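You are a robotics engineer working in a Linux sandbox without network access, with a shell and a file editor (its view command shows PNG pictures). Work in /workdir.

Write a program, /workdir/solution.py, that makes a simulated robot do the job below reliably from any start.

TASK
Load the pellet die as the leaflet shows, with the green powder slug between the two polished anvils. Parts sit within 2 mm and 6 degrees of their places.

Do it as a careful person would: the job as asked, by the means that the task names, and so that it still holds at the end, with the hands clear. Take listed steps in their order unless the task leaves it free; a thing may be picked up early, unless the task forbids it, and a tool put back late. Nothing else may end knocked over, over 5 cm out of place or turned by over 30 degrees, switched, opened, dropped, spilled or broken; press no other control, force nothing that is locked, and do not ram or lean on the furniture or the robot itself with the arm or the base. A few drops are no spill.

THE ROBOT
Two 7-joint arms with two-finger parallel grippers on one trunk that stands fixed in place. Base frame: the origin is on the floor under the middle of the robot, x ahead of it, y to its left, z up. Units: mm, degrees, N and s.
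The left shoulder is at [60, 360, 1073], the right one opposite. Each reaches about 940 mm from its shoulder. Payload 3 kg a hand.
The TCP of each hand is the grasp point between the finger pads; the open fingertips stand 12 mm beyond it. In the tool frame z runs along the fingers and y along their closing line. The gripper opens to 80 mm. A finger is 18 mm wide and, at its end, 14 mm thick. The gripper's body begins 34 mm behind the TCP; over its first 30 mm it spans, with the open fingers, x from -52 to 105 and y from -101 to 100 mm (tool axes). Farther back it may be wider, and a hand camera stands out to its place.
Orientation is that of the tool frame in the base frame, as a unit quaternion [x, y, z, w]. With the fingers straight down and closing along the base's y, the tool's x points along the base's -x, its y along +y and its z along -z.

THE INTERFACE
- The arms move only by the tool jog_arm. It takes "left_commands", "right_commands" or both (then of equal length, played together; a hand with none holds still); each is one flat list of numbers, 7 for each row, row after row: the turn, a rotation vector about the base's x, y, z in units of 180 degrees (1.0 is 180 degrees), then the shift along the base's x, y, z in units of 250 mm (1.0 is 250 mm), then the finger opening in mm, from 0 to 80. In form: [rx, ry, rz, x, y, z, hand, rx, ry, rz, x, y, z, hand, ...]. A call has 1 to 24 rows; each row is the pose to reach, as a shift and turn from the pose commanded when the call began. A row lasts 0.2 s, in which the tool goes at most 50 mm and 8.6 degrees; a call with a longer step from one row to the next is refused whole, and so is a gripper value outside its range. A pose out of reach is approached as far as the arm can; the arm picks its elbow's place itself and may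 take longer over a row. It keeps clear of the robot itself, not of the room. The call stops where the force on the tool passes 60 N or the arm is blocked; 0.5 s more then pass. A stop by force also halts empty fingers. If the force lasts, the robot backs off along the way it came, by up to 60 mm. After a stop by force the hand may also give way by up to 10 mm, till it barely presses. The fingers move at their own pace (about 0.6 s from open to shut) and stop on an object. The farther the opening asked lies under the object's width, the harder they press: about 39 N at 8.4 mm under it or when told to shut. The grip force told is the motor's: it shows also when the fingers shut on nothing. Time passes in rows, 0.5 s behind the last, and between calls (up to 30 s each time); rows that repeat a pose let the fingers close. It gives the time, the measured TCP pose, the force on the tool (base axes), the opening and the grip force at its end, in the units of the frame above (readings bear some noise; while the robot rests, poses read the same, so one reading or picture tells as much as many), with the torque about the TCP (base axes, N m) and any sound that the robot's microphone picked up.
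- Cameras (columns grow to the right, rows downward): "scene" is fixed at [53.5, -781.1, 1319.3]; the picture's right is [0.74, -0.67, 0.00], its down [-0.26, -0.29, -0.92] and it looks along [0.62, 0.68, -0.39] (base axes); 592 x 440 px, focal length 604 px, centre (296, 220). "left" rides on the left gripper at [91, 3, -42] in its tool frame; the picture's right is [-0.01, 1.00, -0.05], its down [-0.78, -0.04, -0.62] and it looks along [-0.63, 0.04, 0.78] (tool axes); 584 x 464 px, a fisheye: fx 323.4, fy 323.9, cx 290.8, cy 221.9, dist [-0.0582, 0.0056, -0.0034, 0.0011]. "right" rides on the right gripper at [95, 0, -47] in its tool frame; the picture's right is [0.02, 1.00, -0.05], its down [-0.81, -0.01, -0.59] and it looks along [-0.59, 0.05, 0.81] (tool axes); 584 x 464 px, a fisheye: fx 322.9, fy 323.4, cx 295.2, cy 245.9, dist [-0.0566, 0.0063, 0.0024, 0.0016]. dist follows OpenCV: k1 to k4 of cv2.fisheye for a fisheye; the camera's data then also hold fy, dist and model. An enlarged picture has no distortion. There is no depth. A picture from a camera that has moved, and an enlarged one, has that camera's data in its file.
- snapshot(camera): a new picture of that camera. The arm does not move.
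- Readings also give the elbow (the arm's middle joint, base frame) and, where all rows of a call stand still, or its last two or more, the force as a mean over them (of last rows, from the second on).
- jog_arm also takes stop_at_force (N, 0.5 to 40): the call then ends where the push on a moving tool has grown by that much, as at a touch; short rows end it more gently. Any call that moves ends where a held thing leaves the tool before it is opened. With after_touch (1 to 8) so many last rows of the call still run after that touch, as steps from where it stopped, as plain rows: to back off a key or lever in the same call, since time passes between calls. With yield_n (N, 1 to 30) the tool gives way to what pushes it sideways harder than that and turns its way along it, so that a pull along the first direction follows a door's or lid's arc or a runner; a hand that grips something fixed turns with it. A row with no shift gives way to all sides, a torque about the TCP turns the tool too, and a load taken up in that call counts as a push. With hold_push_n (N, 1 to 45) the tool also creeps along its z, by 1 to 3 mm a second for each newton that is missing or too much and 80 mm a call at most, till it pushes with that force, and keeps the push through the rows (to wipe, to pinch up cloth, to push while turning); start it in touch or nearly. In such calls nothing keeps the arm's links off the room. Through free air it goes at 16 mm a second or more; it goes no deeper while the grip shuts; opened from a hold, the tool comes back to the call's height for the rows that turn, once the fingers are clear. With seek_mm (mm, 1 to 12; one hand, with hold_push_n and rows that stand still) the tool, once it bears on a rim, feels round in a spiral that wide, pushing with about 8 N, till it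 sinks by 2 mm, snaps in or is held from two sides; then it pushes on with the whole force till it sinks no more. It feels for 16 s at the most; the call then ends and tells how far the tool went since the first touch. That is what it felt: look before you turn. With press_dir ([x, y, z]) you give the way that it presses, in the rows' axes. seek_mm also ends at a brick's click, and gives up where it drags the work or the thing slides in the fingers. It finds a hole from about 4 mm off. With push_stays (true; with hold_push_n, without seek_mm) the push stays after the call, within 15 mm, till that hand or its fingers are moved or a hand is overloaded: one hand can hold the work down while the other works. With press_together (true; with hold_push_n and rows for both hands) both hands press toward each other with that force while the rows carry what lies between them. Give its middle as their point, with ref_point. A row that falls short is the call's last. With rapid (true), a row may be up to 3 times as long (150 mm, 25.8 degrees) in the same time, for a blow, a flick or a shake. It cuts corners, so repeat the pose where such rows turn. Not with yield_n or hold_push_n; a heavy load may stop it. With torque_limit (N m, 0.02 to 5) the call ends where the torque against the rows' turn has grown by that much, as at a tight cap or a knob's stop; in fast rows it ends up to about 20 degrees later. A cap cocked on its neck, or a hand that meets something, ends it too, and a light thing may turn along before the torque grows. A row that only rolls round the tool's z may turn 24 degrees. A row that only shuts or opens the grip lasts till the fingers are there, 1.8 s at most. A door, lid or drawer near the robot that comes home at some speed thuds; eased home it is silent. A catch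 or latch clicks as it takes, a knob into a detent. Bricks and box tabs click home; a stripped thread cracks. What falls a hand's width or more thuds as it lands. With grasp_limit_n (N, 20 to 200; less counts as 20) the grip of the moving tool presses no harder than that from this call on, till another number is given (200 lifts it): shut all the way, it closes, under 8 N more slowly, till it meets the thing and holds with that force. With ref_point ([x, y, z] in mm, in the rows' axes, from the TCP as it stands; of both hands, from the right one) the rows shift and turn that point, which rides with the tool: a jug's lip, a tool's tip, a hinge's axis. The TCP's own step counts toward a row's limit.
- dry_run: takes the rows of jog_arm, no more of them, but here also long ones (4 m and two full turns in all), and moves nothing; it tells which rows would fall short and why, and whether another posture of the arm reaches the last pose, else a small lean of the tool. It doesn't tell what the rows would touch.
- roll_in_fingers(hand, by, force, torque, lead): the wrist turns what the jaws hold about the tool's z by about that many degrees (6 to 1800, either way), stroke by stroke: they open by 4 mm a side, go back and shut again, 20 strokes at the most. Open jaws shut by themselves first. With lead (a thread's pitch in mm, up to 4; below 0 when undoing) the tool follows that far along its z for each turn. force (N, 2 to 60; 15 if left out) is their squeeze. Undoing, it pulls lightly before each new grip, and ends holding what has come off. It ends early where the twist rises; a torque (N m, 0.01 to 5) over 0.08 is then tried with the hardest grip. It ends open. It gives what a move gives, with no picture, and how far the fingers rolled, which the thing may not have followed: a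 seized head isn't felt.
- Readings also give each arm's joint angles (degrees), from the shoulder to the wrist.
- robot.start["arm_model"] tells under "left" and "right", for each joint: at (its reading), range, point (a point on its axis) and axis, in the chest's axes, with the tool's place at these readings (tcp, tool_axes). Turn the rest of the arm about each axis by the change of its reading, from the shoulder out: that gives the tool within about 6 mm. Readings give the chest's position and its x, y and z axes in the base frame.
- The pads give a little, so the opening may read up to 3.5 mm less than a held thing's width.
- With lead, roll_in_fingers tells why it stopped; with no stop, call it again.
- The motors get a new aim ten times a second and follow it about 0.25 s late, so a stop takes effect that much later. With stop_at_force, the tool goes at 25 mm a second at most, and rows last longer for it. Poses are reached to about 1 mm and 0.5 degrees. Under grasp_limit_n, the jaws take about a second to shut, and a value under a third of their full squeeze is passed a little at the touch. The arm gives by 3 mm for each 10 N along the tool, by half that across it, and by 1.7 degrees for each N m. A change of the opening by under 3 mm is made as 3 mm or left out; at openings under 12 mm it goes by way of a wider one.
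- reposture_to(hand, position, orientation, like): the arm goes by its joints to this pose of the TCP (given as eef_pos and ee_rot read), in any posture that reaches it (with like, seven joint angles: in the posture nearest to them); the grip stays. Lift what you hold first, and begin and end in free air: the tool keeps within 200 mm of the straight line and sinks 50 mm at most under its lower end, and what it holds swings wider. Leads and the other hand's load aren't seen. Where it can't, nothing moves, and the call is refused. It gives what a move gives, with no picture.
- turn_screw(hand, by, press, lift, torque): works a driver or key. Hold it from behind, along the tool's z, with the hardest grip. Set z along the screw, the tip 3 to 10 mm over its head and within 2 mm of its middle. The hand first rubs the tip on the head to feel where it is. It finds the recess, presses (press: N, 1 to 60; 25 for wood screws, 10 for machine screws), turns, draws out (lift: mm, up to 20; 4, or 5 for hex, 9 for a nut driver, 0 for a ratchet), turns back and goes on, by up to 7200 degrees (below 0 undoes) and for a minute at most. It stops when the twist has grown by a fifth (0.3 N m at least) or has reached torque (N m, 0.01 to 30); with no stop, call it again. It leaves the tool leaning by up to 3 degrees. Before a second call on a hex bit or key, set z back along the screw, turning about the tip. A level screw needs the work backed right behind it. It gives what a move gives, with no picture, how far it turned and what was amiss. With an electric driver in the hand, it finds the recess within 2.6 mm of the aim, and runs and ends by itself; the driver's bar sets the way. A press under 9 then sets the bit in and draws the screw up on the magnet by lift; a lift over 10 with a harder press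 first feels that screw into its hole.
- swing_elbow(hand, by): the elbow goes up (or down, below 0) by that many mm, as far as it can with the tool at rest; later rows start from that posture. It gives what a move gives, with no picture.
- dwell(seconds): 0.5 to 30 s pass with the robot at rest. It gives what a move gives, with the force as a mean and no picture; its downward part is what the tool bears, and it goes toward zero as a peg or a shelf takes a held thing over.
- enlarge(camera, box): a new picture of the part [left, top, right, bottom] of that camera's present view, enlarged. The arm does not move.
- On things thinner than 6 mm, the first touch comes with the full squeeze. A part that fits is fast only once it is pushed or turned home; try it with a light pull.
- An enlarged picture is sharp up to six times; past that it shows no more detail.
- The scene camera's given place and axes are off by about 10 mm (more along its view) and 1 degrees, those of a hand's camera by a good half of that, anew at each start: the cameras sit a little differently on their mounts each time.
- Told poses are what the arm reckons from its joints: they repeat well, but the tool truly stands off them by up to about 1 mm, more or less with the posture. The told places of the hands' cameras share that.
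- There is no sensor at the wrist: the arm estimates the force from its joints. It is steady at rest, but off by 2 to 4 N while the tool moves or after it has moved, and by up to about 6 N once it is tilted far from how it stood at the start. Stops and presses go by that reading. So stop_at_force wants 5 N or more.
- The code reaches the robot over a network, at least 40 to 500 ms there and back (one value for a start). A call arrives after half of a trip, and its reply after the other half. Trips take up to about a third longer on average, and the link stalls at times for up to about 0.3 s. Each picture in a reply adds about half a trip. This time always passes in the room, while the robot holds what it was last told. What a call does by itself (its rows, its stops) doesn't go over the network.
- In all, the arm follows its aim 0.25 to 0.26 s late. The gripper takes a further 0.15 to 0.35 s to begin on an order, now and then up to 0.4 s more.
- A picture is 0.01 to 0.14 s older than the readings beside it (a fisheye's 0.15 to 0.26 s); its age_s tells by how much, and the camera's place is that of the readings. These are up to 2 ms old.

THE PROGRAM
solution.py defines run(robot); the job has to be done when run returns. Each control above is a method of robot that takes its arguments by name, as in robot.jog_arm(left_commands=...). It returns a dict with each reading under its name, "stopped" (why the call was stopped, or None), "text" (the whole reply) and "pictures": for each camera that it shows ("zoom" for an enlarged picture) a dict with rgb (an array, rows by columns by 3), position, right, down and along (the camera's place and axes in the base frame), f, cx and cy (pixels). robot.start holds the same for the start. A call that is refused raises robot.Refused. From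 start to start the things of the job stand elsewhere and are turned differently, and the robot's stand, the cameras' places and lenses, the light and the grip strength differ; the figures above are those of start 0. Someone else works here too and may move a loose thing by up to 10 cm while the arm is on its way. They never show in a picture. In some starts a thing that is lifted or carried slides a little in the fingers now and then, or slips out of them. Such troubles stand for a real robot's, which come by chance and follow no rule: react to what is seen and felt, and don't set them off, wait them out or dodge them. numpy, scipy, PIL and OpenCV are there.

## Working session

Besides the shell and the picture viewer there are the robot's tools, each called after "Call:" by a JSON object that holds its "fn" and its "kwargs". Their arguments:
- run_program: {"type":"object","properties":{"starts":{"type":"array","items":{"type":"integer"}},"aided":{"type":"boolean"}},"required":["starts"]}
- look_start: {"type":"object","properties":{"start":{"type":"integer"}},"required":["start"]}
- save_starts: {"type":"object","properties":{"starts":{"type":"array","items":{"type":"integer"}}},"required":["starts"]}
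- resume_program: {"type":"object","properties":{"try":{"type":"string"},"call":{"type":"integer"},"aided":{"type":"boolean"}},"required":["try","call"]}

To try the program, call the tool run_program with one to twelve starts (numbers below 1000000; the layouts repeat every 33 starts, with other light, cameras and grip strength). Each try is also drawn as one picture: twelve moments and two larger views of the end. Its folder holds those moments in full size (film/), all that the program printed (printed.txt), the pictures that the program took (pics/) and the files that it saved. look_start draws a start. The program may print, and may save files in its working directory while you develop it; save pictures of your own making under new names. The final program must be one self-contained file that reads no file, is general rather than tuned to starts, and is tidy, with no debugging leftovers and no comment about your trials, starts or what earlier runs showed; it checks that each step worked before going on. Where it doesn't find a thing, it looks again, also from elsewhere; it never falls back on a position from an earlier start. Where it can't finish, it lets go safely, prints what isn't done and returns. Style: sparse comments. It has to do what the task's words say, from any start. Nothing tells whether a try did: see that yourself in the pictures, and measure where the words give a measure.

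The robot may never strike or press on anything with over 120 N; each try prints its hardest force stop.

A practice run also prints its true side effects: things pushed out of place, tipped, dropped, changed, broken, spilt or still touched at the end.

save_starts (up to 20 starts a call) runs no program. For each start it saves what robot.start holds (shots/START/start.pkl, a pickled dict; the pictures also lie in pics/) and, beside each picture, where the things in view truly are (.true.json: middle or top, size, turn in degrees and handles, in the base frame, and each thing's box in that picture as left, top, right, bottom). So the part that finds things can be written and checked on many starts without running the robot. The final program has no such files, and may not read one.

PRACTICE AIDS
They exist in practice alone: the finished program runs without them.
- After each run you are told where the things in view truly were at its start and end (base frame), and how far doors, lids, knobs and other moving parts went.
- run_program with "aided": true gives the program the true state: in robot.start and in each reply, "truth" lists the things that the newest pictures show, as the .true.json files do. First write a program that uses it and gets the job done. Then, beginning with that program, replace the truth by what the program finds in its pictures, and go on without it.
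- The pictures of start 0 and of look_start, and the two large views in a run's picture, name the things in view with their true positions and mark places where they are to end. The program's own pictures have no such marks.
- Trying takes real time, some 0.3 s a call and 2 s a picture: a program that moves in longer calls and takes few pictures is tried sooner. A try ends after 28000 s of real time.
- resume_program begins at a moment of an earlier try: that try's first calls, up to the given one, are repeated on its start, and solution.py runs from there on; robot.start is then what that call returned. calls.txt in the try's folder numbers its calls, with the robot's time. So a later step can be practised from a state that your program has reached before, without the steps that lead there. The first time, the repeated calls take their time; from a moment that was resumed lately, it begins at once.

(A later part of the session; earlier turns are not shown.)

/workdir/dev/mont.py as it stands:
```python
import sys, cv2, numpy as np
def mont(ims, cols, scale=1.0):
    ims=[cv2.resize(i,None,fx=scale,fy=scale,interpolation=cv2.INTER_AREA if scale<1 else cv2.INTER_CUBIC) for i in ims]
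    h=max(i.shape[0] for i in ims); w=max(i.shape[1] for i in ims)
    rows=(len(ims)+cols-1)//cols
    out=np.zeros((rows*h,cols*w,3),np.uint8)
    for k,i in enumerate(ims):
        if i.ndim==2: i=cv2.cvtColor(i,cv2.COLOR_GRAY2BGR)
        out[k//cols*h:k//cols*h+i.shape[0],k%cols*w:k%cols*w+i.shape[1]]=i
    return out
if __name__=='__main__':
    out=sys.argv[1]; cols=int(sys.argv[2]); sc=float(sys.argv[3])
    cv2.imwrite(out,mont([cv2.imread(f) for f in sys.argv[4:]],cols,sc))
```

```bash
cd /workdir; cat dev/src/shim.py dev/x_tip.py dev/sum.py dev/ed.py dev/see.py dev/build.py; ls runs | tail -30; ls dev
```

```text
import pickle as _pk, time as _tm, traceback as _tb
np.set_printoptions(precision=1, suppress=True, linewidth=200)
_S = dict(f=None, job=None, truth=[], views=[], n=0, seen={})
_NM = {'foot': 'die foot', 'barrel': 'die barrel', 'anvil': 'polished anvil', 'slug': 'green powder slug', 'plunger': 'long plunger', 'large ring': 'large seal ring', 'small ring': 'small seal ring'}
def _fmt(x):
    if isinstance(x, (float, np.floating)): return '%.3f' % x if abs(x) < 2 else '%.2f' % x if abs(x) < 100 else '%.1f' % x
    if isinstance(x, (list, tuple)): return '[' + ' '.join(map(_fmt, x)) + ']'
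    if isinstance(x, np.ndarray): return '[' + ' '.join('%.1f' % v for v in x.ravel()) + ']'
    return str(x)[:70]
def say(*x):
    j = _S['job']; t = max(a.readings['time_s'] for a in j.arms) if j else 0
    print('%.0f #%d' % (t, len(_S['views']) - 1), *map(_fmt, x), file=_S['f'], flush=True)
def record(arm, view):
    _S['truth'] = arm.readings.get('truth', [])
    for t in _S['truth']: _S['seen'][t['name']] = t
    view.rec = dict(jpg=cv2.imencode('.png', view.rgb)[1], clear=cv2.imencode('.png', view.clear)[1], eye=view.eye, axes=view.axes, focal=view.focal, centre=view.centre, truth=_S['truth'], pose=arm.measured(), side=arm.side, marks=[], n=len(_S['job'].bench.layers), k=_S['job'].bench.scale, fits=[])
    _S['views'].append(view.rec)
def mark(view, shape, pose):
    if hasattr(view, 'rec'):
        p = shape.outline(view, pose, 2)[0]; view.rec['marks'].append(view.project(p @ attitude(pose).T + pose[:3])); view.rec['fits'].append((shape.layers, shape.first, pose))
def err(name, pose, k):
    T = [t for t in _S['truth'] if t['name'] == _NM[name]] or [t for v in _S['views'][-3:] for t in v['truth'] if t['name'] == _NM[name]]
    if not T: return ''
    c = pose[:3] + attitude(pose) @ UP * HEIGHT[name] * k / 2
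    def cen(t): return np.array(t['centre']) + (8.6 * k * heading(t['yaw'] - 90) if name == 'foot' else 0)
    t = min(T, key=lambda t: np.linalg.norm(cen(t) - c)); return 'ERR' + _fmt(c - cen(t)) + (' tilt %d' % t['tilt'] if t['tilt'] else '') + (' yaw %d' % t['yaw'] if name in RINGS else '')
def _t(n): t = _S['seen'].get(n); return t and [t['centre'], t['yaw'], t['size'][:2], t['tilt']]
def board_truth(): return _t('die parts board')
def leaflet_truth(): return _t('die leaflet')
def k_truth(): t = _S['seen'].get('die foot'); return t and t['size'][0] / 80
def debug_run(robot):
    _S['f'] = open('out.txt', 'w')
    try:
        _S['job'] = Job(robot); (globals().get('experiment') or Job.run)(_S['job'])
    except Exception:
        _tb.print_exc(file=_S['f']); _S['f'].flush(); print(_tb.format_exc()[-400:])
    finally:
        say('cpu', _tm.process_time()); _pk.dump(_S['views'], open('views.pkl', 'wb'))

def experiment(job):
    job.explore(0); job.survey('large ring', 0)
    b, arm, step = job.bench, job.arm, STEPS[0]
    part = [p for p in b.parts if p.name == 'large ring'][0]
    grip = Grip(0, 1.5, 48 * b.scale, 0); home = None
    yaws, cost = job.options(arm, step, grip, part, part.pose); yaw = yaws[(cost + abs(yaws - 190) / 100).argmin()]
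    def go(p, speed):
        stops = ''
        while arm.move(p, speed) and len(stops) < 3: stops += '!'
        return '%s%.1f' % (stops, arm.squeeze)
    for kind in 'BBBBACACACAC':
        for _ in range(3):
            try: hold = job.approach(step, part, grip, yaw); job.descend(hold); break
            except Setback:
                if part not in b.parts: b.parts.append(part)
        else: return
        if home is None: home = hold
        log = ['tilt0 %.0f z %.1f' % (tilt(part.pose), hold[2] - home[2])]
        if kind == 'B':
            opening = .975 * grip.width
            for attempt in range(20):
                hold = grip.pose(part.pose, yaw + wrapped(attempt * 9.9, 26)); arm.move(hold, rest=1); arm.grip(opening)
                if .3 < arm.squeeze < 2.5: break
                opening += -.3 if arm.squeeze < 1 else .3 * (arm.squeeze < 20); arm.grip(grip.width + 8)
        else: arm.grip(grip.width - (4 if kind == 'A' else 3))
        log.append(np.array([arm.width, arm.squeeze]))
        if kind == 'A':
            for p in job.rocking(grip, part, yaw, -1)[1:13:2]:
                arm.follow([p + 2 * RISE])
                if arm.squeeze < 2: break
            log.append('roll %.0f %.1f' % (p[5], arm.squeeze))
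            log.append(go(arm.pose + 4 * RISE, 1))
        elif kind == 'C':
            for z in range(1, 6):
                arm.follow([hold + z * RISE])
                if arm.squeeze < 2: break
            log.append('at %d %.1f' % (z, arm.squeeze))
        log.append(go(hold + 8 * RISE, 1))
        log.append(go(hold + 8 * RISE + [0, 3, 0, 0, 0, 0], 6))
        log.append(go(np.r_[home[:3], hold[3:]] + 8 * RISE, 6))
        arm.zoom(part.pose[:3] + 8 * UP, 40)
        t = [t for t in _S['truth'] if t['name'] == 'large seal ring'][0]
        say('X', kind, *log, 'HELD' if arm.measured()[2] - t['centre'][2] < 14 else 'fell', 'tilt', t['tilt'], (np.array(t['centre']) - home[:3])[:2])
        arm.move(np.r_[home[:3], hold[3:]], 2, stop_at_force=6)
        arm.grip(grip.width + 8); arm.move(home + 20 * RISE, 5)
        part.pose = upright(np.r_[home[:2], part.pose[2]])
import sys,glob,re,numpy as np
for d in sorted(glob.glob('/workdir/runs/*_start*')):
    n=int(d.split('/')[-1][:3])
    if not int(sys.argv[1])<=n<=int(sys.argv[2] if len(sys.argv)>2 else 999): continue
    try: L=open(d+'/out.txt').read().splitlines()
    except OSError: L=[]
    pr=open(d+'/printed.txt').read().strip().splitlines()
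    print('==',d.split('/')[-1],L[-1] if L else '', '|', pr[-1][:70] if pr else '')
    o=''
    for l in L:
        w=l.split()
        if len(w)<3: continue
        if w[2]=='PLAN':
            m=re.search(r'PLAN (.*?) ([\d.inf]+) (l|r).* lean (\S+) .* (\S+)$',l); o+=' %s/%s%s/%.0f%s'%(m[1][:2],m[3],m[4],float(m[2]),'' if m[5]=='None' else '>')
        elif w[2]=='touch': o+='.' if float(w[-1])<15 else ':'
        elif w[2]=='in': o+='^'
        elif w[2]=='TIP': o+=' T'
        elif w[2]=='unwind': o+=' U'
        elif w[2].isupper() and w[2] not in('STOP',): o+=' [%s %s %s]'%(w[1],w[2][:5],' '.join(w[3:])[:45])
        elif w[2]=='STOP' and 'held thing' not in l: o+=' [%s STOP %s]'%(w[1],l.split('): ')[-1][:30])
        elif w[2]=='route':
            g=float(l.split('gap ')[1].split()[0])
            if g<2: o+=' [%s gap %.1f]'%(w[1],g)
        elif w[2] in('inspect','load','die','seated','foot'):
            m=re.search(r'ERR\[(.*?)\]',l); sh=re.search(r'share (\S+)',l); e=np.array(m[1].split(),float) if m else np.zeros(3)
            if (abs(e).max()>1.9 or (sh and float(sh[1])<.55)) and not (w[2]=='load' and 'ring' in l and (float(sh[1])<.35 or 'False' in l) and e[2]>4): o+=' {%s %s %s %s}'%(w[1],w[2],sh[1][:4] if sh else '',m[1] if m else '')
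        elif w[0]=='Traceback': o+=' CRASH '+L[-2]
    print('  ',o[:700])
import glob
def sub(old, new, count=1):
    hits = [(f, open(f).read()) for f in sorted(glob.glob('/workdir/dev/src/*.py'))]
    hits = [(f, s) for f, s in hits if old in s]
    n = sum(s.count(old) for f, s in hits)
    assert n == count, (n, old[:80])
    for f, s in hits: open(f, 'w').write(s.replace(old, new))
def between(start, end, new):
    """replace from start (inclusive) up to end (exclusive)"""
    hits = [(f, open(f).read()) for f in sorted(glob.glob('/workdir/dev/src/*.py'))]
    hits = [(f, s) for f, s in hits if start in s]
    assert len(hits) == 1 and hits[0][1].count(start) == 1, (len(hits), start)
    f, s = hits[0]; i = s.index(start); j = s.index(end, i + 1)
    open(f, 'w').write(s[:i] + new + s[j:])
import sys,pickle,cv2,numpy as np; sys.path.insert(0,'/workdir/dev')
from mont import mont
# see.py cols scale run:idx,idx ...
ims=[]
for a in sys.argv[3:]:
    r,sel=a.split(':'); L=pickle.load(open(f'/workdir/runs/{r}/views.pkl','rb'))
    idx=[i for i,v in enumerate(L) if v['marks']] if sel=='m' else [j for s in sel.split(',') for j in (range(int(s.split('-')[0]),int(s.split('-')[1])+1) if '-' in s else [int(s)])]
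    for i in idx:
        v=L[i]; im=cv2.imdecode(v['jpg'],1)[...,::-1].copy(); c=cv2.imdecode(v['clear'],0); cv2.drawContours(im,cv2.findContours(c,cv2.RETR_LIST,cv2.CHAIN_APPROX_SIMPLE)[0],-1,(255,128,0),1)
        for m,col in zip(v['marks'],[(0,255,255),(0,255,0),(255,0,255)]*9):
            for q in m:
                if abs(q).max()<5000: cv2.circle(im,tuple(np.round(q*16).astype(int)),14,col,-1,cv2.LINE_AA,4)
        im=cv2.resize(im,(584,584),interpolation=cv2.INTER_AREA) if float(sys.argv[2])<=1 else im
        cv2.putText(im,f"{r[-2:]}:{i}",(4,30),0,1.1,(0,255,255),2); ims.append(im)
cv2.imwrite('/workdir/dev/m1.png',mont(ims,int(sys.argv[1]),min(1,float(sys.argv[2])))); print(len(ims))
import sys,re,glob
src=''.join(open(f).read() for f in sorted(glob.glob('/workdir/dev/src/?_*.py')))
dbg=re.sub(r'(?m)^(\s*)#D ',r'\1',src)+open('/workdir/dev/src/shim.py').read()
open('/workdir/dev/lib.py','w').write(dbg)
if sys.argv[1:2]==['final']: out=re.sub(r'(?m)^ *#D .*\n','',src)
else: out=dbg+''.join(open(f).read() for f in sys.argv[1:])
compile(out,'solution.py','exec'); open('/workdir/solution.py','w').write(out); print(out.count('\n'),'lines')
026_start5
026_start6
026_start7
027_start9
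028_start12
028_start21
028_start9
029_start0
029_start12
029_start21
029_start6
031_start6
032_start6
033_start0
033_start14
033_start21
033_start6
034_start0
034_start13
034_start23
034_start25
034_start32
034_start7
035_start7
036_start0
037_start0
037_start23
038_start0
038_start12
038_start7
arm.py
base.py
build.py
cam.py
ed.py
exp10.py
exp11.py
exp12.py
exp13.py
exp2.py
exp3.py
exp4.py
exp5.py
exp6.py
exp7.py
exp8.py
exp9.py
lib.py
lifts.py
m1.png
m2.png
m3.png
mont.py
off.py
plan_t.py
ref.pkl
ref2.pkl
see.py
shapes.py
shapes_.py
show.py
src
src_v1
sum.py
t1.py
t2.py
t3.py
t4.py
t5.py
t6.py
t7.py
t8.py
t9.py
tab.py
truth.py
vis.py
x1.py
x2.py
x_post.py
x_tip.py
```

```bash
cd /workdir; python3 dev/build.py; grep -n -E "TIP|tipped|inspect|SETBACK|PLAN|gripped|load|STOP|lowered|ASKEW|seated" runs/034_start7/out.txt | cut -c1-190 | head -70; cat runs/038_start*/out.txt | grep " X " | cut -c1-170
```

```text
1454 lines
34:43 #11 TIP large ring -2.97 left 197.0 -1
36:48 #12 inspect large ring [756.8 337.9 879.6 -0.1 0.1] share 0.777 moved [0.9 0.6 1.0] ERR[-0.2 -1.1 1.0] yaw 168
37:56 #12 STOP stopped in row 10 (left hand): the held thing left the tool; the comma [757.7 335.1 894.9 197.3 0.1 -9.8] aim [761.2 323.5 891.5 197.0 0.0 -13.0] [-0.500 2.20 -0.400] 39.20 0.
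38:58 #12 tipped 39.50 0.400 [-1.400 1.500 -0.400]
39:62 #13 inspect large ring [757.6 338.4 880.2 2.3 0.3] share 0.776 moved [-1.5 8.2 0.5] ERR[-0.4 -0.7 0.5] tilt 2 yaw 170
51:70 #15 TIP large ring -3.53 left 197.1 -1
53:74 #16 inspect large ring [757.2 337.9 881.9 2.8 -1.8] share 0.594 moved [0.5 -0.5 1.7] ERR[-0.9 -1.2 2.2] tilt 2 yaw 170
54:83 #16 tipped 39.50 0.100 [-0.200 4.00 9.00]
55:87 #17 inspect large ring [763.4 319.5 881.4 4.8 -0.7] share 0.845 moved [3.9 -10.8 -0.5] ERR[0.3 -1.7 0.7] tilt 5 yaw 172
73:94 #19 TIP large ring -4.08 left 195.6 -1
75:99 #20 inspect large ring [763.2 320.0 881.1 4.9 -0.6] share 0.828 moved [0.9 0.5 -0.3] ERR[0.2 -1.2 0.5] tilt 5 yaw 172
76:107 #20 tipped 44.00 21.60 [-0.200 3.90 7.30]
80:114 #21 inspect large ring [768.0 310.4 881.1 4.7 -1.5] share 0.847 moved [2.6 -1.9 -0.0] ERR[-0.1 -0.8 0.4] tilt 5 yaw 173
97:120 #23 TIP large ring -3.85 left 202.8 -1
99:125 #24 inspect large ring [768.2 310.0 881.0 4.7 -1.5] share 0.887 moved [1.2 0.6 -0.1] ERR[0.1 -1.2 0.3] tilt 5 yaw 173
100:134 #24 tipped 44.20 26.50 [-1.200 5.30 6.20]
101:138 #25 inspect large ring [774.0 301.1 880.8 4.3 -0.7] share 0.848 moved [2.7 -1.5 -0.2] ERR[-0.0 -1.1 0.2] tilt 4 yaw 171
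117:146 #27 TIP large ring -3.84 left 202.2 -1
119:151 #28 inspect large ring [774.0 301.6 881.1 4.3 -0.7] share 0.824 moved [1.0 0.6 0.3] ERR[-0.1 -0.5 0.5] tilt 4 yaw 171
120:160 #28 tipped 44.20 26.50 [-2.10 5.10 5.40]
121:164 #29 inspect large ring [777.8 290.7 882.6 8.4 -0.6] share 0.859 moved [0.8 -3.6 1.4] ERR[-0.2 -0.7 0.9] tilt 9 yaw 173
135:173 #31 TIP large ring -4.83 left 201.4 -1
137:177 #32 inspect large ring [777.5 290.9 882.0 8.4 -0.5] share 0.876 moved [0.7 0.2 -0.6] ERR[-0.6 -0.4 0.3] tilt 9 yaw 173
138:186 #32 tipped 40.00 0.000 [-1.100 2.00 -0.700]
139:190 #33 inspect large ring [782.4 277.2 879.0 22.7 5.6] share 0.924 moved [2.1 -6.3 -3.0] ERR[-0.3 -0.7 1.2] tilt 23 yaw 180
140:190 #33 PLAN large ring 5.18 left [782.4 277.2 879.0 22.7 5.6] lean 0 yaws 200.4 211.3 19.00 [822.1 204.1 870.6 0.0 0.0]
142:194 #34 inspect large ring [782.6 277.4 878.9 22.7 5.6] share 0.935 moved [0.1 0.2 -0.1] ERR[-0.2 -0.5 1.1] tilt 23 yaw 180
143:199 #34 gripped 6.70 54.00 6.37
144:201 #35 load large ring share 0.804 True moved [-0.5 3.4 -0.1 22.8 5.7] 6.70 54.10 ERR[0.1 -0.2 0.7] tilt 24 yaw -180
146:204 #36 load large ring share 0.913 True moved [-0.8 0.5 0.3 21.9 10.0] 6.40 53.70 ERR[0.2 -0.4 0.4] tilt 24 yaw -169
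147:208 #36 STOP stopped in row 12 (left hand): the force on the tool changed by as muc [812.6 218.8 900.1 211.1 -0.3 0.1] aim [812.3 220.3 884.1 211.3 0.0 0.0] [0.700 1.800 -1.900] 6.40 53.
160:220 #38 PLAN large ring 0.785 left [819.1 206.1 870.6 0.0 0.0] lean 0 yaws 219.4 146.0 19.00 None
162:224 #39 inspect large ring [821.0 206.9 870.9 -0.2 0.2] share 0.919 moved [1.8 0.9 0.3] ERR[-0.0 -1.1 1.2] yaw -170
163:228 #39 gripped 6.20 53.80 6.37
164:230 #40 load large ring share 0.926 True moved [0.3 0.1 -0.2 -0.1 0.1] 6.20 53.80 ERR[0.4 -1.1 0.9] yaw -170
166:236 #41 load large ring share 0.810 True moved [-0.0 0.2 0.3 0.1 0.2] 6.20 53.80 ERR[-0.2 -0.9 1.4] yaw 117
168:240 #41 lowered None [-0.6 0.5 0.6 0.5 0.3 -0.2] [-2.00 2.90 2.60] 6.20 54.10
170:244 #42 seated large ring share 0.302 colour 0.250 [1.2 -1.5 -0.0 0.0 -0.0] ERR[0.9 -1.9 -35.4] yaw 116
171:244 #42 ASKEW [5.5 -6.4 33.2 24.2 31.6] 0.363 ERR[6.4 -7.7 -21.6] yaw 116
176:248 #43 seated large ring share 0.266 colour 0.117 [2.5 -0.6 0.0 -0.0 0.0] ERR[42.9 9.0 -77.3] yaw 131
177:248 #43 ASKEW [1.5 13.6 33.9 -16.4 3.3] 0.118 ERR[42.0 23.9 -62.4] yaw 131
181:253 #44 seated large ring share 0.247 colour 0.000 [2.5 1.3 -0.0 0.0 0.0] ERR[39.2 28.5 -77.9] yaw 179
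182:253 #44 ASKEW [7.4 -12.8 28.5 1.2 5.1] 0.105 ERR[44.3 14.3 -68.2] yaw 179
187:261 #45 seated large ring share 0.281 colour 0.125 [1.1 -1.6 -0.1 -0.0 -0.0] ERR[40.7 -14.9 -78.3] yaw 99
188:261 #45 ASKEW [6.1 12.0 31.3 11.4 -10.4] 0.133 ERR[45.3 -1.7 -65.9] yaw 99
234:287 #51 seated large ring share 0.284 colour 0.125 [1.1 -1.7 -0.1 0.0 -0.0] ERR[64.6 7.7 -77.3] yaw 99
235:287 #51 ASKEW [5.2 9.7 30.5 28.7 -19.2] 0.186 ERR[68.0 18.0 -66.0] yaw 99
238:291 #52 seated large ring share 0.239 colour 0.000 [2.5 0.1 0.0 -0.0 0.0] ERR[39.2 52.3 -77.3] yaw 147
239:291 #52 ASKEW [4.5 4.1 32.5 -6.6 3.5] 0.155 ERR[41.3 56.6 -63.8] yaw 147
240:291 #52 SETBACK the large ring or the die was not found
285:314 #58 seated large ring share 0.237 colour 0.024 [2.5 -0.6 0.0 0.0 0.0] ERR[51.9 41.0 -77.3] yaw 131
286:314 #58 ASKEW [0.9 12.6 34.3 -10.9 2.3] 0.126 ERR[50.4 54.6 -62.0] yaw 131
289:318 #59 seated large ring share 0.245 colour 0.000 [2.5 1.3 0.0 0.0 0.0] ERR[22.8 55.8 -77.8] yaw 179
290:318 #59 ASKEW [5.3 -9.2 32.1 4.0 4.2] 0.143 ERR[25.8 45.2 -64.6] yaw 179
291:318 #59 SETBACK the large ring or the die was not found
336:342 #65 seated large ring share 0.257 colour 0.125 [1.6 -0.4 0.0 0.0 0.0] ERR[51.2 41.0 -77.3] tilt 1 yaw 131
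337:342 #65 ASKEW [2.2 13.1 32.4 -13.7 0.4] 0.120 ERR[51.8 55.1 -63.9] tilt 1 yaw 131
341:347 #66 seated large ring share 0.233 colour 0.000 [2.5 1.3 -0.0 0.0 0.0] ERR[22.9 55.8 -78.8] tilt 1 yaw 179
342:347 #66 ASKEW [5.6 -8.8 31.7 2.3 3.6] 0.166 ERR[26.2 45.6 -66.0] tilt 1 yaw 179
343:347 #66 SETBACK the large ring or the die was not found
389:373 #72 seated large ring share 0.245 colour 0.033 [2.5 -0.5 0.0 0.0 0.0] ERR[52.2 41.9 -77.5] tilt 1 yaw 131
390:373 #72 ASKEW [2.2 12.9 31.5 -11.9 -2.4] 0.125 ERR[51.8 55.8 -65.0] tilt 1 yaw 131
393:377 #73 seated large ring share 0.247 colour 0.000 [1.7 1.0 -0.1 -0.0 0.0] ERR[21.1 55.5 -78.0] tilt 1 yaw 179
394:377 #73 ASKEW [5.9 -13.3 31.5 8.9 6.7] 0.114 ERR[25.6 40.8 -65.3] tilt 1 yaw 179
395:377 #73 SETBACK the large ring or the die was not found
440:402 #79 seated large ring share 0.246 colour 0.000 [2.5 0.9 0.0 0.0 0.0] ERR[9.1 -70.9 9.3] tilt 180 yaw -114
441:402 #79 ASKEW [14.8 -7.9 21.3 1.7 -2.0] 0.098 ERR[21.4 -79.8 11.7] tilt 180 yaw -114
444:408 #80 seated large ring share 0.250 colour 0.250 [-0.5 -1.6 0.0 0.0 0.0] ERR[6.2 -73.4 10.0] tilt 180 yaw -114
445:408 #80 ASKEW [7.8 -8.0 30.0 34.9 -28.2] 0.159 ERR[13.5 -81.1 20.4] tilt 180 yaw -114
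446:408 #80 SETBACK the large ring or the die was not found
65 #13 X B tilt0 0 z 0.0 [45.4 1.3] 0.0 0.0 0.1 fell tilt 0 [-0.4 0.0]
93 #15 X B tilt0 0 z 0.4 [45.4 1.8] 0.0 0.0 0.1 fell tilt 0 [-0.4 0.0]
110 #17 X B tilt0 0 z 0.3 [45.1 0.9] 0.1 0.1 0.0 fell tilt 0 [-0.4 1.0]
129 #19 X B tilt0 0 z 0.1 [45.1 0.4] 0.2 0.0 0.1 fell tilt 0 [-0.4 1.0]
152 #21 X A tilt0 0 z 0.2 [44.2 7.3] roll -6 0.7 0.1 0.0 0.1 0.1 fell tilt 1 [-0.4 1.0]
172 #23 X C tilt0 1 z 0.2 [44.5 4.7] at 5 4.7 4.9 5.2 5.0 HELD tilt 3 [-0.4 2.0]
193 #25 X A tilt0 1 z 0.5 [44.2 6.9] roll -8 0.6 0.1 0.0 0.1 0.1 fell tilt 2 [0.6 1.0]
218 #27 X C tilt0 2 z 0.5 [44.5 4.8] at 5 3.8 4.4 !0.2 0.0 fell tilt 2 [-1.4 2.0]
238 #29 X A tilt0 2 z 0.8 [44.2 7.4] roll -8 0.4 0.0 0.1 0.0 0.1 fell tilt 5 [-1.4 4.0]
255 #31 X C tilt0 2 z 2.0 [43.2 1.0] at 1 1.0 0.4 0.9 0.7 HELD tilt 4 [0.6 0.0]
276 #33 X A tilt0 8 z 2.3 [41.6 0.3] roll -2 0.1 0.0 0.0 0.1 0.1 fell tilt 10 [0.6 -1.0]
297 #36 X C tilt0 11 z 2.1 [42.9 0.3] at 1 0.0 0.0 0.0 0.1 fell tilt 11 [0.6 -3.0]
91 #13 X B tilt0 0 z 0.0 [45.0 2.0] 0.0 0.0 0.0 fell tilt 0 [-0.2 -0.3]
112 #15 X B tilt0 0 z 0.0 [45.3 1.0] 0.0 0.1 0.0 fell tilt 0 [-0.2 -0.3]
144 #17 X B tilt0 0 z -0.1 [45.0 1.0] 0.0 0.0 0.1 fell tilt 0 [-0.2 -0.3]
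165 #19 X B tilt0 0 z -0.2 [45.3 0.9] 0.0 0.0 0.0 fell tilt 0 [-0.2 -0.3]
193 #21 X A tilt0 0 z -0.1 [44.4 20.9] roll -12 0.3 0.0 0.0 0.1 0.2 fell tilt 3 [-0.2 0.7]
216 #23 X C tilt0 3 z 1.0 [44.4 9.1] at 3 0.2 0.1 0.0 0.0 fell tilt 5 [0.8 -0.3]
240 #25 X A tilt0 5 z 1.7 [44.1 15.9] roll -4 0.3 0.1 0.0 0.0 0.0 fell tilt 6 [1.8 -1.3]
261 #27 X C tilt0 6 z 1.9 [42.6 0.0] at 1 0.0 0.1 0.0 0.1 fell tilt 20 [3.8 -6.3]
290 #30 X A tilt0 21 z -0.1 [42.0 1.5] roll -2 1.6 0.1 0.1 0.2 0.0 fell tilt 20 [4.8 -12.3]
320 #33 X C tilt0 20 z -0.2 [42.9 1.8] at 1 0.9 0.1 0.1 0.1 fell tilt 20 [4.8 -16.3]
346 #36 X A tilt0 20 z -0.3 [42.0 1.4] roll -2 1.9 0.0 0.1 0.1 0.1 fell tilt 20 [5.8 -21.3]
57 #13 X B tilt0 0 z 0.0 [44.5 2.4] !0.2 0.0 0.1 fell tilt 0 [0.1 1.0]
78 #15 X B tilt0 0 z 0.0 [44.2 0.6] 0.0 0.0 0.0 fell tilt 0 [0.1 1.0]
143 #17 X B tilt0 0 z -0.1 [44.5 0.5] 0.0 0.1 0.1 fell tilt 0 [0.1 0.0]
168 #19 X B tilt0 0 z 0.1 [44.2 1.6] 0.1 0.1 0.0 fell tilt 0 [0.1 1.0]
187 #21 X A tilt0 0 z 0.1 [43.4 15.4] roll -6 0.8 0.0 0.1 0.1 0.0 fell tilt 2 [0.1 2.0]
206 #23 X C tilt0 2 z 0.2 [43.7 10.9] at 5 11.4 10.8 11.4 11.0 HELD tilt 2 [0.1 2.0]
231 #25 X A tilt0 4 z 1.3 [43.4 14.4] roll -12 13.4 !0.0 0.1 0.1 0.1 fell tilt 4 [0.1 1.0]
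249 #27 X C tilt0 2 z 1.7 [42.0 1.1] at 1 1.0 0.0 0.1 0.0 fell tilt 4 [1.1 1.0]
268 #29 X A tilt0 2 z 2.2 [41.2 1.5] roll -4 1.0 0.0 0.2 0.1 0.1 fell tilt 1 [1.1 2.0]
286 #31 X C tilt0 1 z 2.1 [42.0 1.9] at 1 1.6 1.6 1.1 1.3 HELD tilt 3 [-1.9 1.0]
309 #33 X A tilt0 7 z 2.1 [43.7 14.6] roll -10 0.0 0.0 0.0 0.1 0.1 fell tilt 5 [1.1 4.0]
328 #35 X C tilt0 5 z 1.3 [42.0 0.4] at 1 0.6 0.0 0.0 0.0 fell tilt 6 [1.1 6.0]
```

```bash
cd /workdir; python3 dev/see.py 3 1 034_start7:7,8,11 034_start0:7,8 033_start21:7
```

```text
6
```

View /workdir/dev/m1.png

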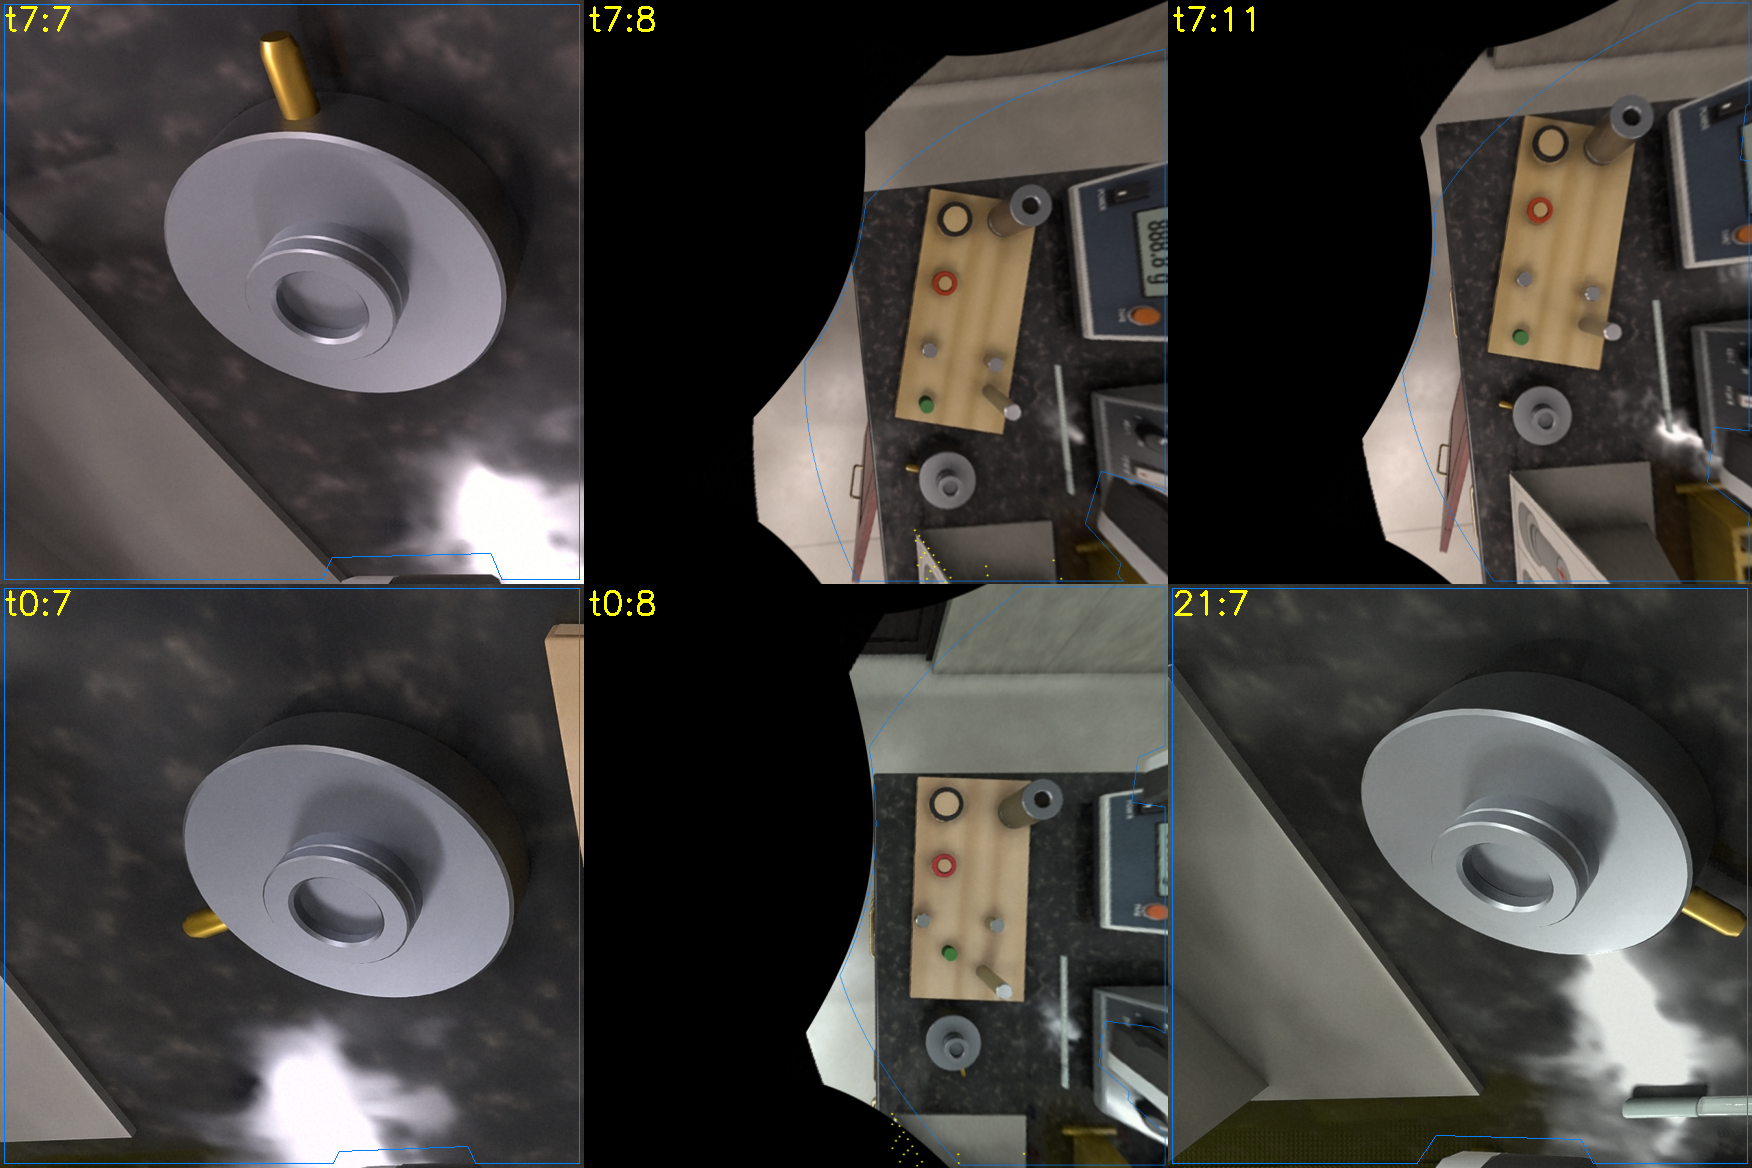

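```bash
cd /workdir; python3 dev/see.py 3 1 034_start7:12,33,35,41,42 034_start0:12 033_start21:12,13 038_start12:12
```

```text
9
```

View /workdir/dev/m1.png

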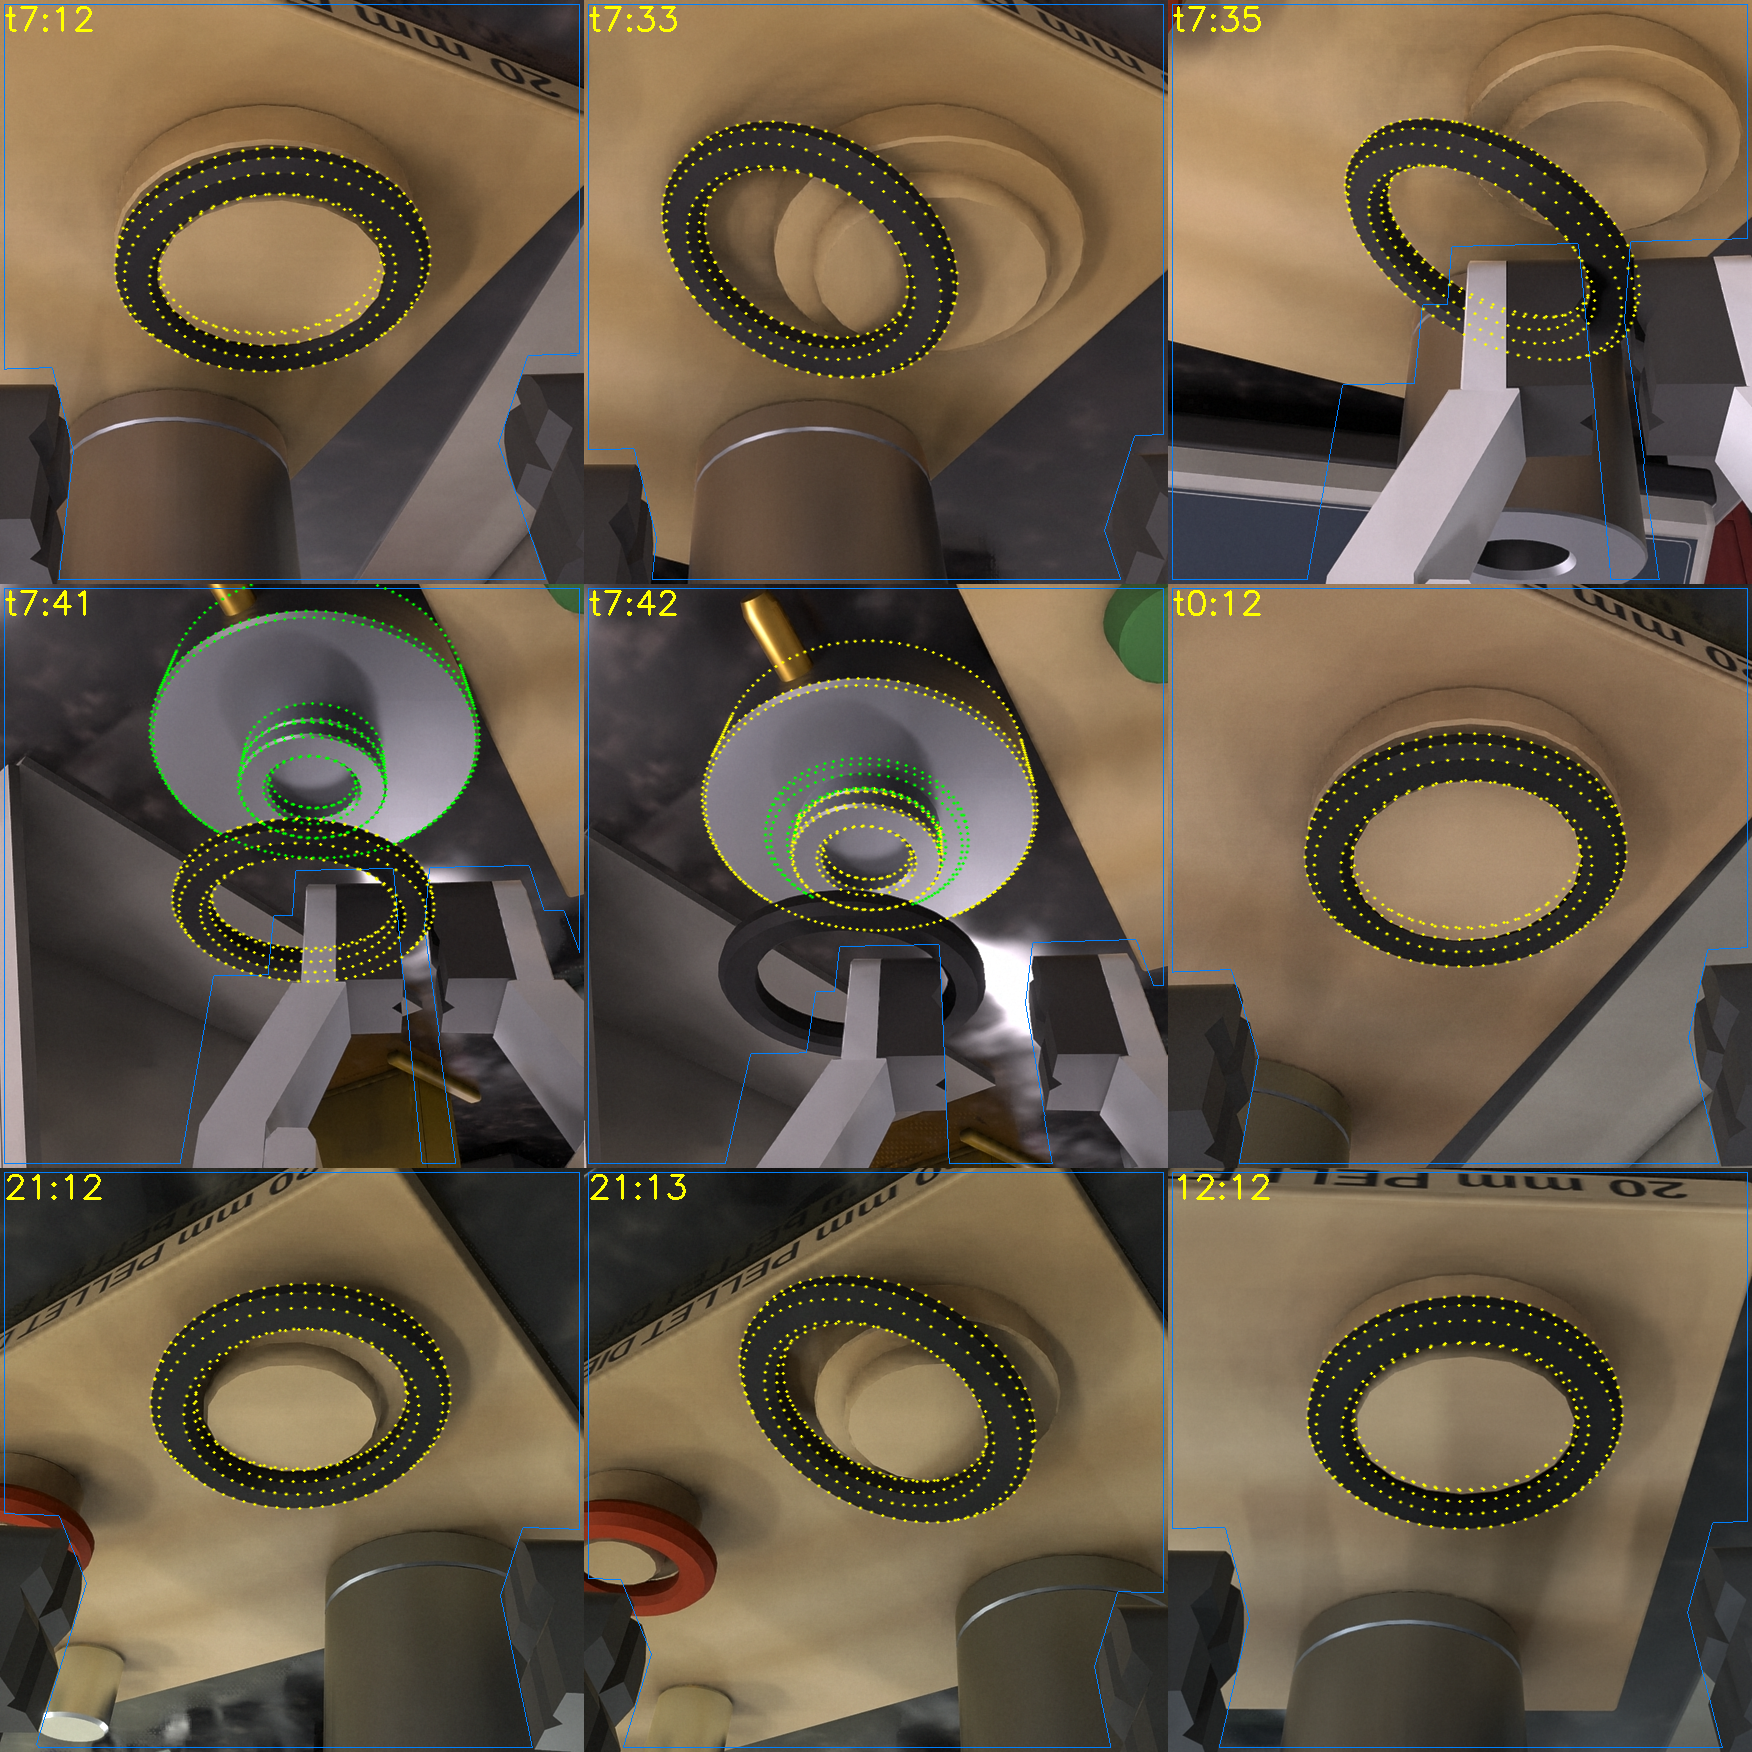

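```bash
cd /workdir; ls runs | tr '\n' ' '; for r in 035_start7 036_start0 037_start0 037_start23; do echo == $r; grep " X " runs/$r/out.txt | cut -c1-200 | head -12; done
```

```text
003_start0 004_start0 005_start0 006_start0 007_start0 008_start0 009_start0 010_start0 011_start0 012_start0 013_start0 014_start1 014_start2 014_start21 014_start3 014_start4 014_start9 015_start3 016_start3 017_start9 018_start9 019_start0 019_start25 019_start4 019_start7 020_start9 021_start0 021_start21 021_start29 021_start9 022_start9 023_start9 024_start1 024_start9 025_start0 025_start1 025_start2 025_start5 026_start12 026_start13 026_start14 026_start21 026_start22 026_start5 026_start6 026_start7 027_start9 028_start12 028_start21 028_start9 029_start0 029_start12 029_start21 029_start6 031_start6 032_start6 033_start0 033_start14 033_start21 033_start6 034_start0 034_start13 034_start23 034_start25 034_start32 034_start7 035_start7 036_start0 037_start0 037_start23 038_start0 038_start12 038_start7 == 035_start7
51 #12 X roll [756.9 337.8 879.9 -0.1 0.1] 44.20 23.70 [-0.9 1.2 1.4] [0.5 0.1 -0.2 0.6 0.0 0.1]
52 #12 X   [2.0 0.0 0.0] [0.1 -1.5] 44.20 23.10 [0.6 -0.2 -1.7] 
53 #12 X   [4.0 0.0 0.0] [0.5 -3.1] 44.20 24.10 [-0.4 -1.0 -2.1] 
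54 #12 X   [5.0 0.0 0.0] [0.8 -4.1] 44.20 23.30 [0.5 0.1 -2.1] 
54 #12 X   [6.0 0.0 0.0] [2.9 -6.0] 44.20 24.40 [0.2 -1.7 -1.8] 
54 #13 X   ring  [-0.0 -0.2 2.4 4.7 0.7] 0.88
56 #13 X   [7.0 0.0 0.0] [2.1 -7.2] 44.20 23.60 [0.2 -1.4 -1.8] 
56 #13 X   [8.0 0.0 0.0] [2.3 -8.3] 44.20 24.00 [-1.6 -1.5 -2.4] 
57 #13 X   [9.0 0.0 0.0] [2.5 -8.9] 44.20 23.20 [-1.5 -1.6 -2.2] 
58 #13 X   [10.0 0.0 0.0] [3.0 -10.2] 44.20 23.70 [0.2 -1.4 -3.3] 
59 #13 X   [12.0 0.0 0.0] [3.8 -12.3] 44.20 23.70 [-0.6 -1.8 -2.9] 
59 #14 X   ring  [-0.2 -0.2 3.8 10.8 2.4] 0.86
== 036_start0
58 #13 X roll tips 0.7 [44.5 15.5] [7 0 0] [0.7 1.0 2.4 2.6] [41.0 1.2] STOP [-1.3 0.5 2.2 1.4 -2.5] 0.69
78 #15 X roll tips 0.3 [44.5 14.9] [9 0 0] [0.7 1.5 1.8 3.1 3.3 3.2] [41.0 0.9]  [-1.0 0.7 2.2 1.3 -1.6] 0.68
99 #17 X roll press tips 0.1 [44.5 14.7] [13 0 -1.500] [0.6 1.4 2.5 2.7 2.9 3.3 3.5 3.8 4.3] [40.6 0.8] STOP [0.3 1.0 2.5 4.8 1.1] 0.88
114 #19 X lift tips 0.2 [44.5 14.4] [0 0 1] [1.2] [41.0 1.0]  [3.9 1.2 -0.3 -5.9 -5.0] 0.89
126 #21 X roll small pivot tips 0.6 [44.8 15.6] [3 0 0] [0.8] [41.0 0.9] STOP [8.3 3.4 -3.0 -3.1 -6.3] 0.79
141 #23 X lift side tips 0.3 [44.2 15.6] [0 1.500 3] [0.3 0.3 0.4 2.6] [40.3 0.5] STOP [10.2 2.2 -2.9 0.8 -5.7] 0.78
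154 #25 X roll side tips 0.2 [43.5 12.2] [3 1.500 0] [1.1] [40.6 1.4] STOP [9.0 1.7 -2.1 0.7 -3.5] 0.80
168 #27 X roll tips 1.0 [43.5 11.4] [5 0 0] [0.9 2.4] [40.6 0.0] STOP [0.9 1.2 1.6 -6.7 -2.7] 0.88
182 #29 X roll tips 0.3 [43.2 10.5] [3 0 0] [1.3] [41.0 1.0] STOP [5.3 1.7 -1.7 -3.6 -4.3] 0.84
195 #31 X roll press tips 0.1 [43.5 11.3] [3 0 -1.500] [1.4] [41.0 1.0] STOP [7.1 2.2 -1.0 -3.5 -5.5] 0.80
209 #33 X lift tips 0.2 [43.2 9.1] [0 0 2] [0.0 1.4] [41.3 2.3]  [2.8 0.8 1.1 -6.9 -1.8] 0.87
223 #35 X roll small pivot tips 0.3 [43.8 13.1] [3 0 0] [1.1] [40.6 0.3] STOP [8.3 2.8 -2.6 -1.9 -3.8] 0.78
== 037_start0
58 #13 X 5 1 tilt0 0 [43.8 10.8] 10.6 10.8 11.0 HELD tilt 3 [-0.3 1.7]
75 #15 X 9 1 tilt0 0 [43.5 26.8] 26.9 27.1 26.4 HELD tilt 3 [-0.3 1.7]
93 #17 X 14 1 tilt0 0 [43.2 39.0] 39.5 38.8 40.0 HELD tilt 2 [-0.3 0.7]
111 #19 X 3 1 tilt0 1 [44.2 4.8] 5.2 4.8 !0.0 fell tilt 1 [0.7 7.7]
130 #22 X 5 8 tilt0 6 [43.5 11.1] !0.0 0.1 0.1 fell tilt 6 [-0.3 8.7]
153 #25 X 9 8 tilt0 6 [36.8 0.3] 0.1 0.1 0.1 fell tilt 17 [0.7 17.7]
171 #28 X 14 8 tilt0 17 [33.3 19.8] 20.2 19.7 20.1 HELD tilt 22 [-2.3 14.7]
== 037_start23
56 #13 X 5 1 tilt0 2 [47.5 35.0] !0.0 0.0 0.1 fell tilt 28 [-34.0 -16.3]
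```

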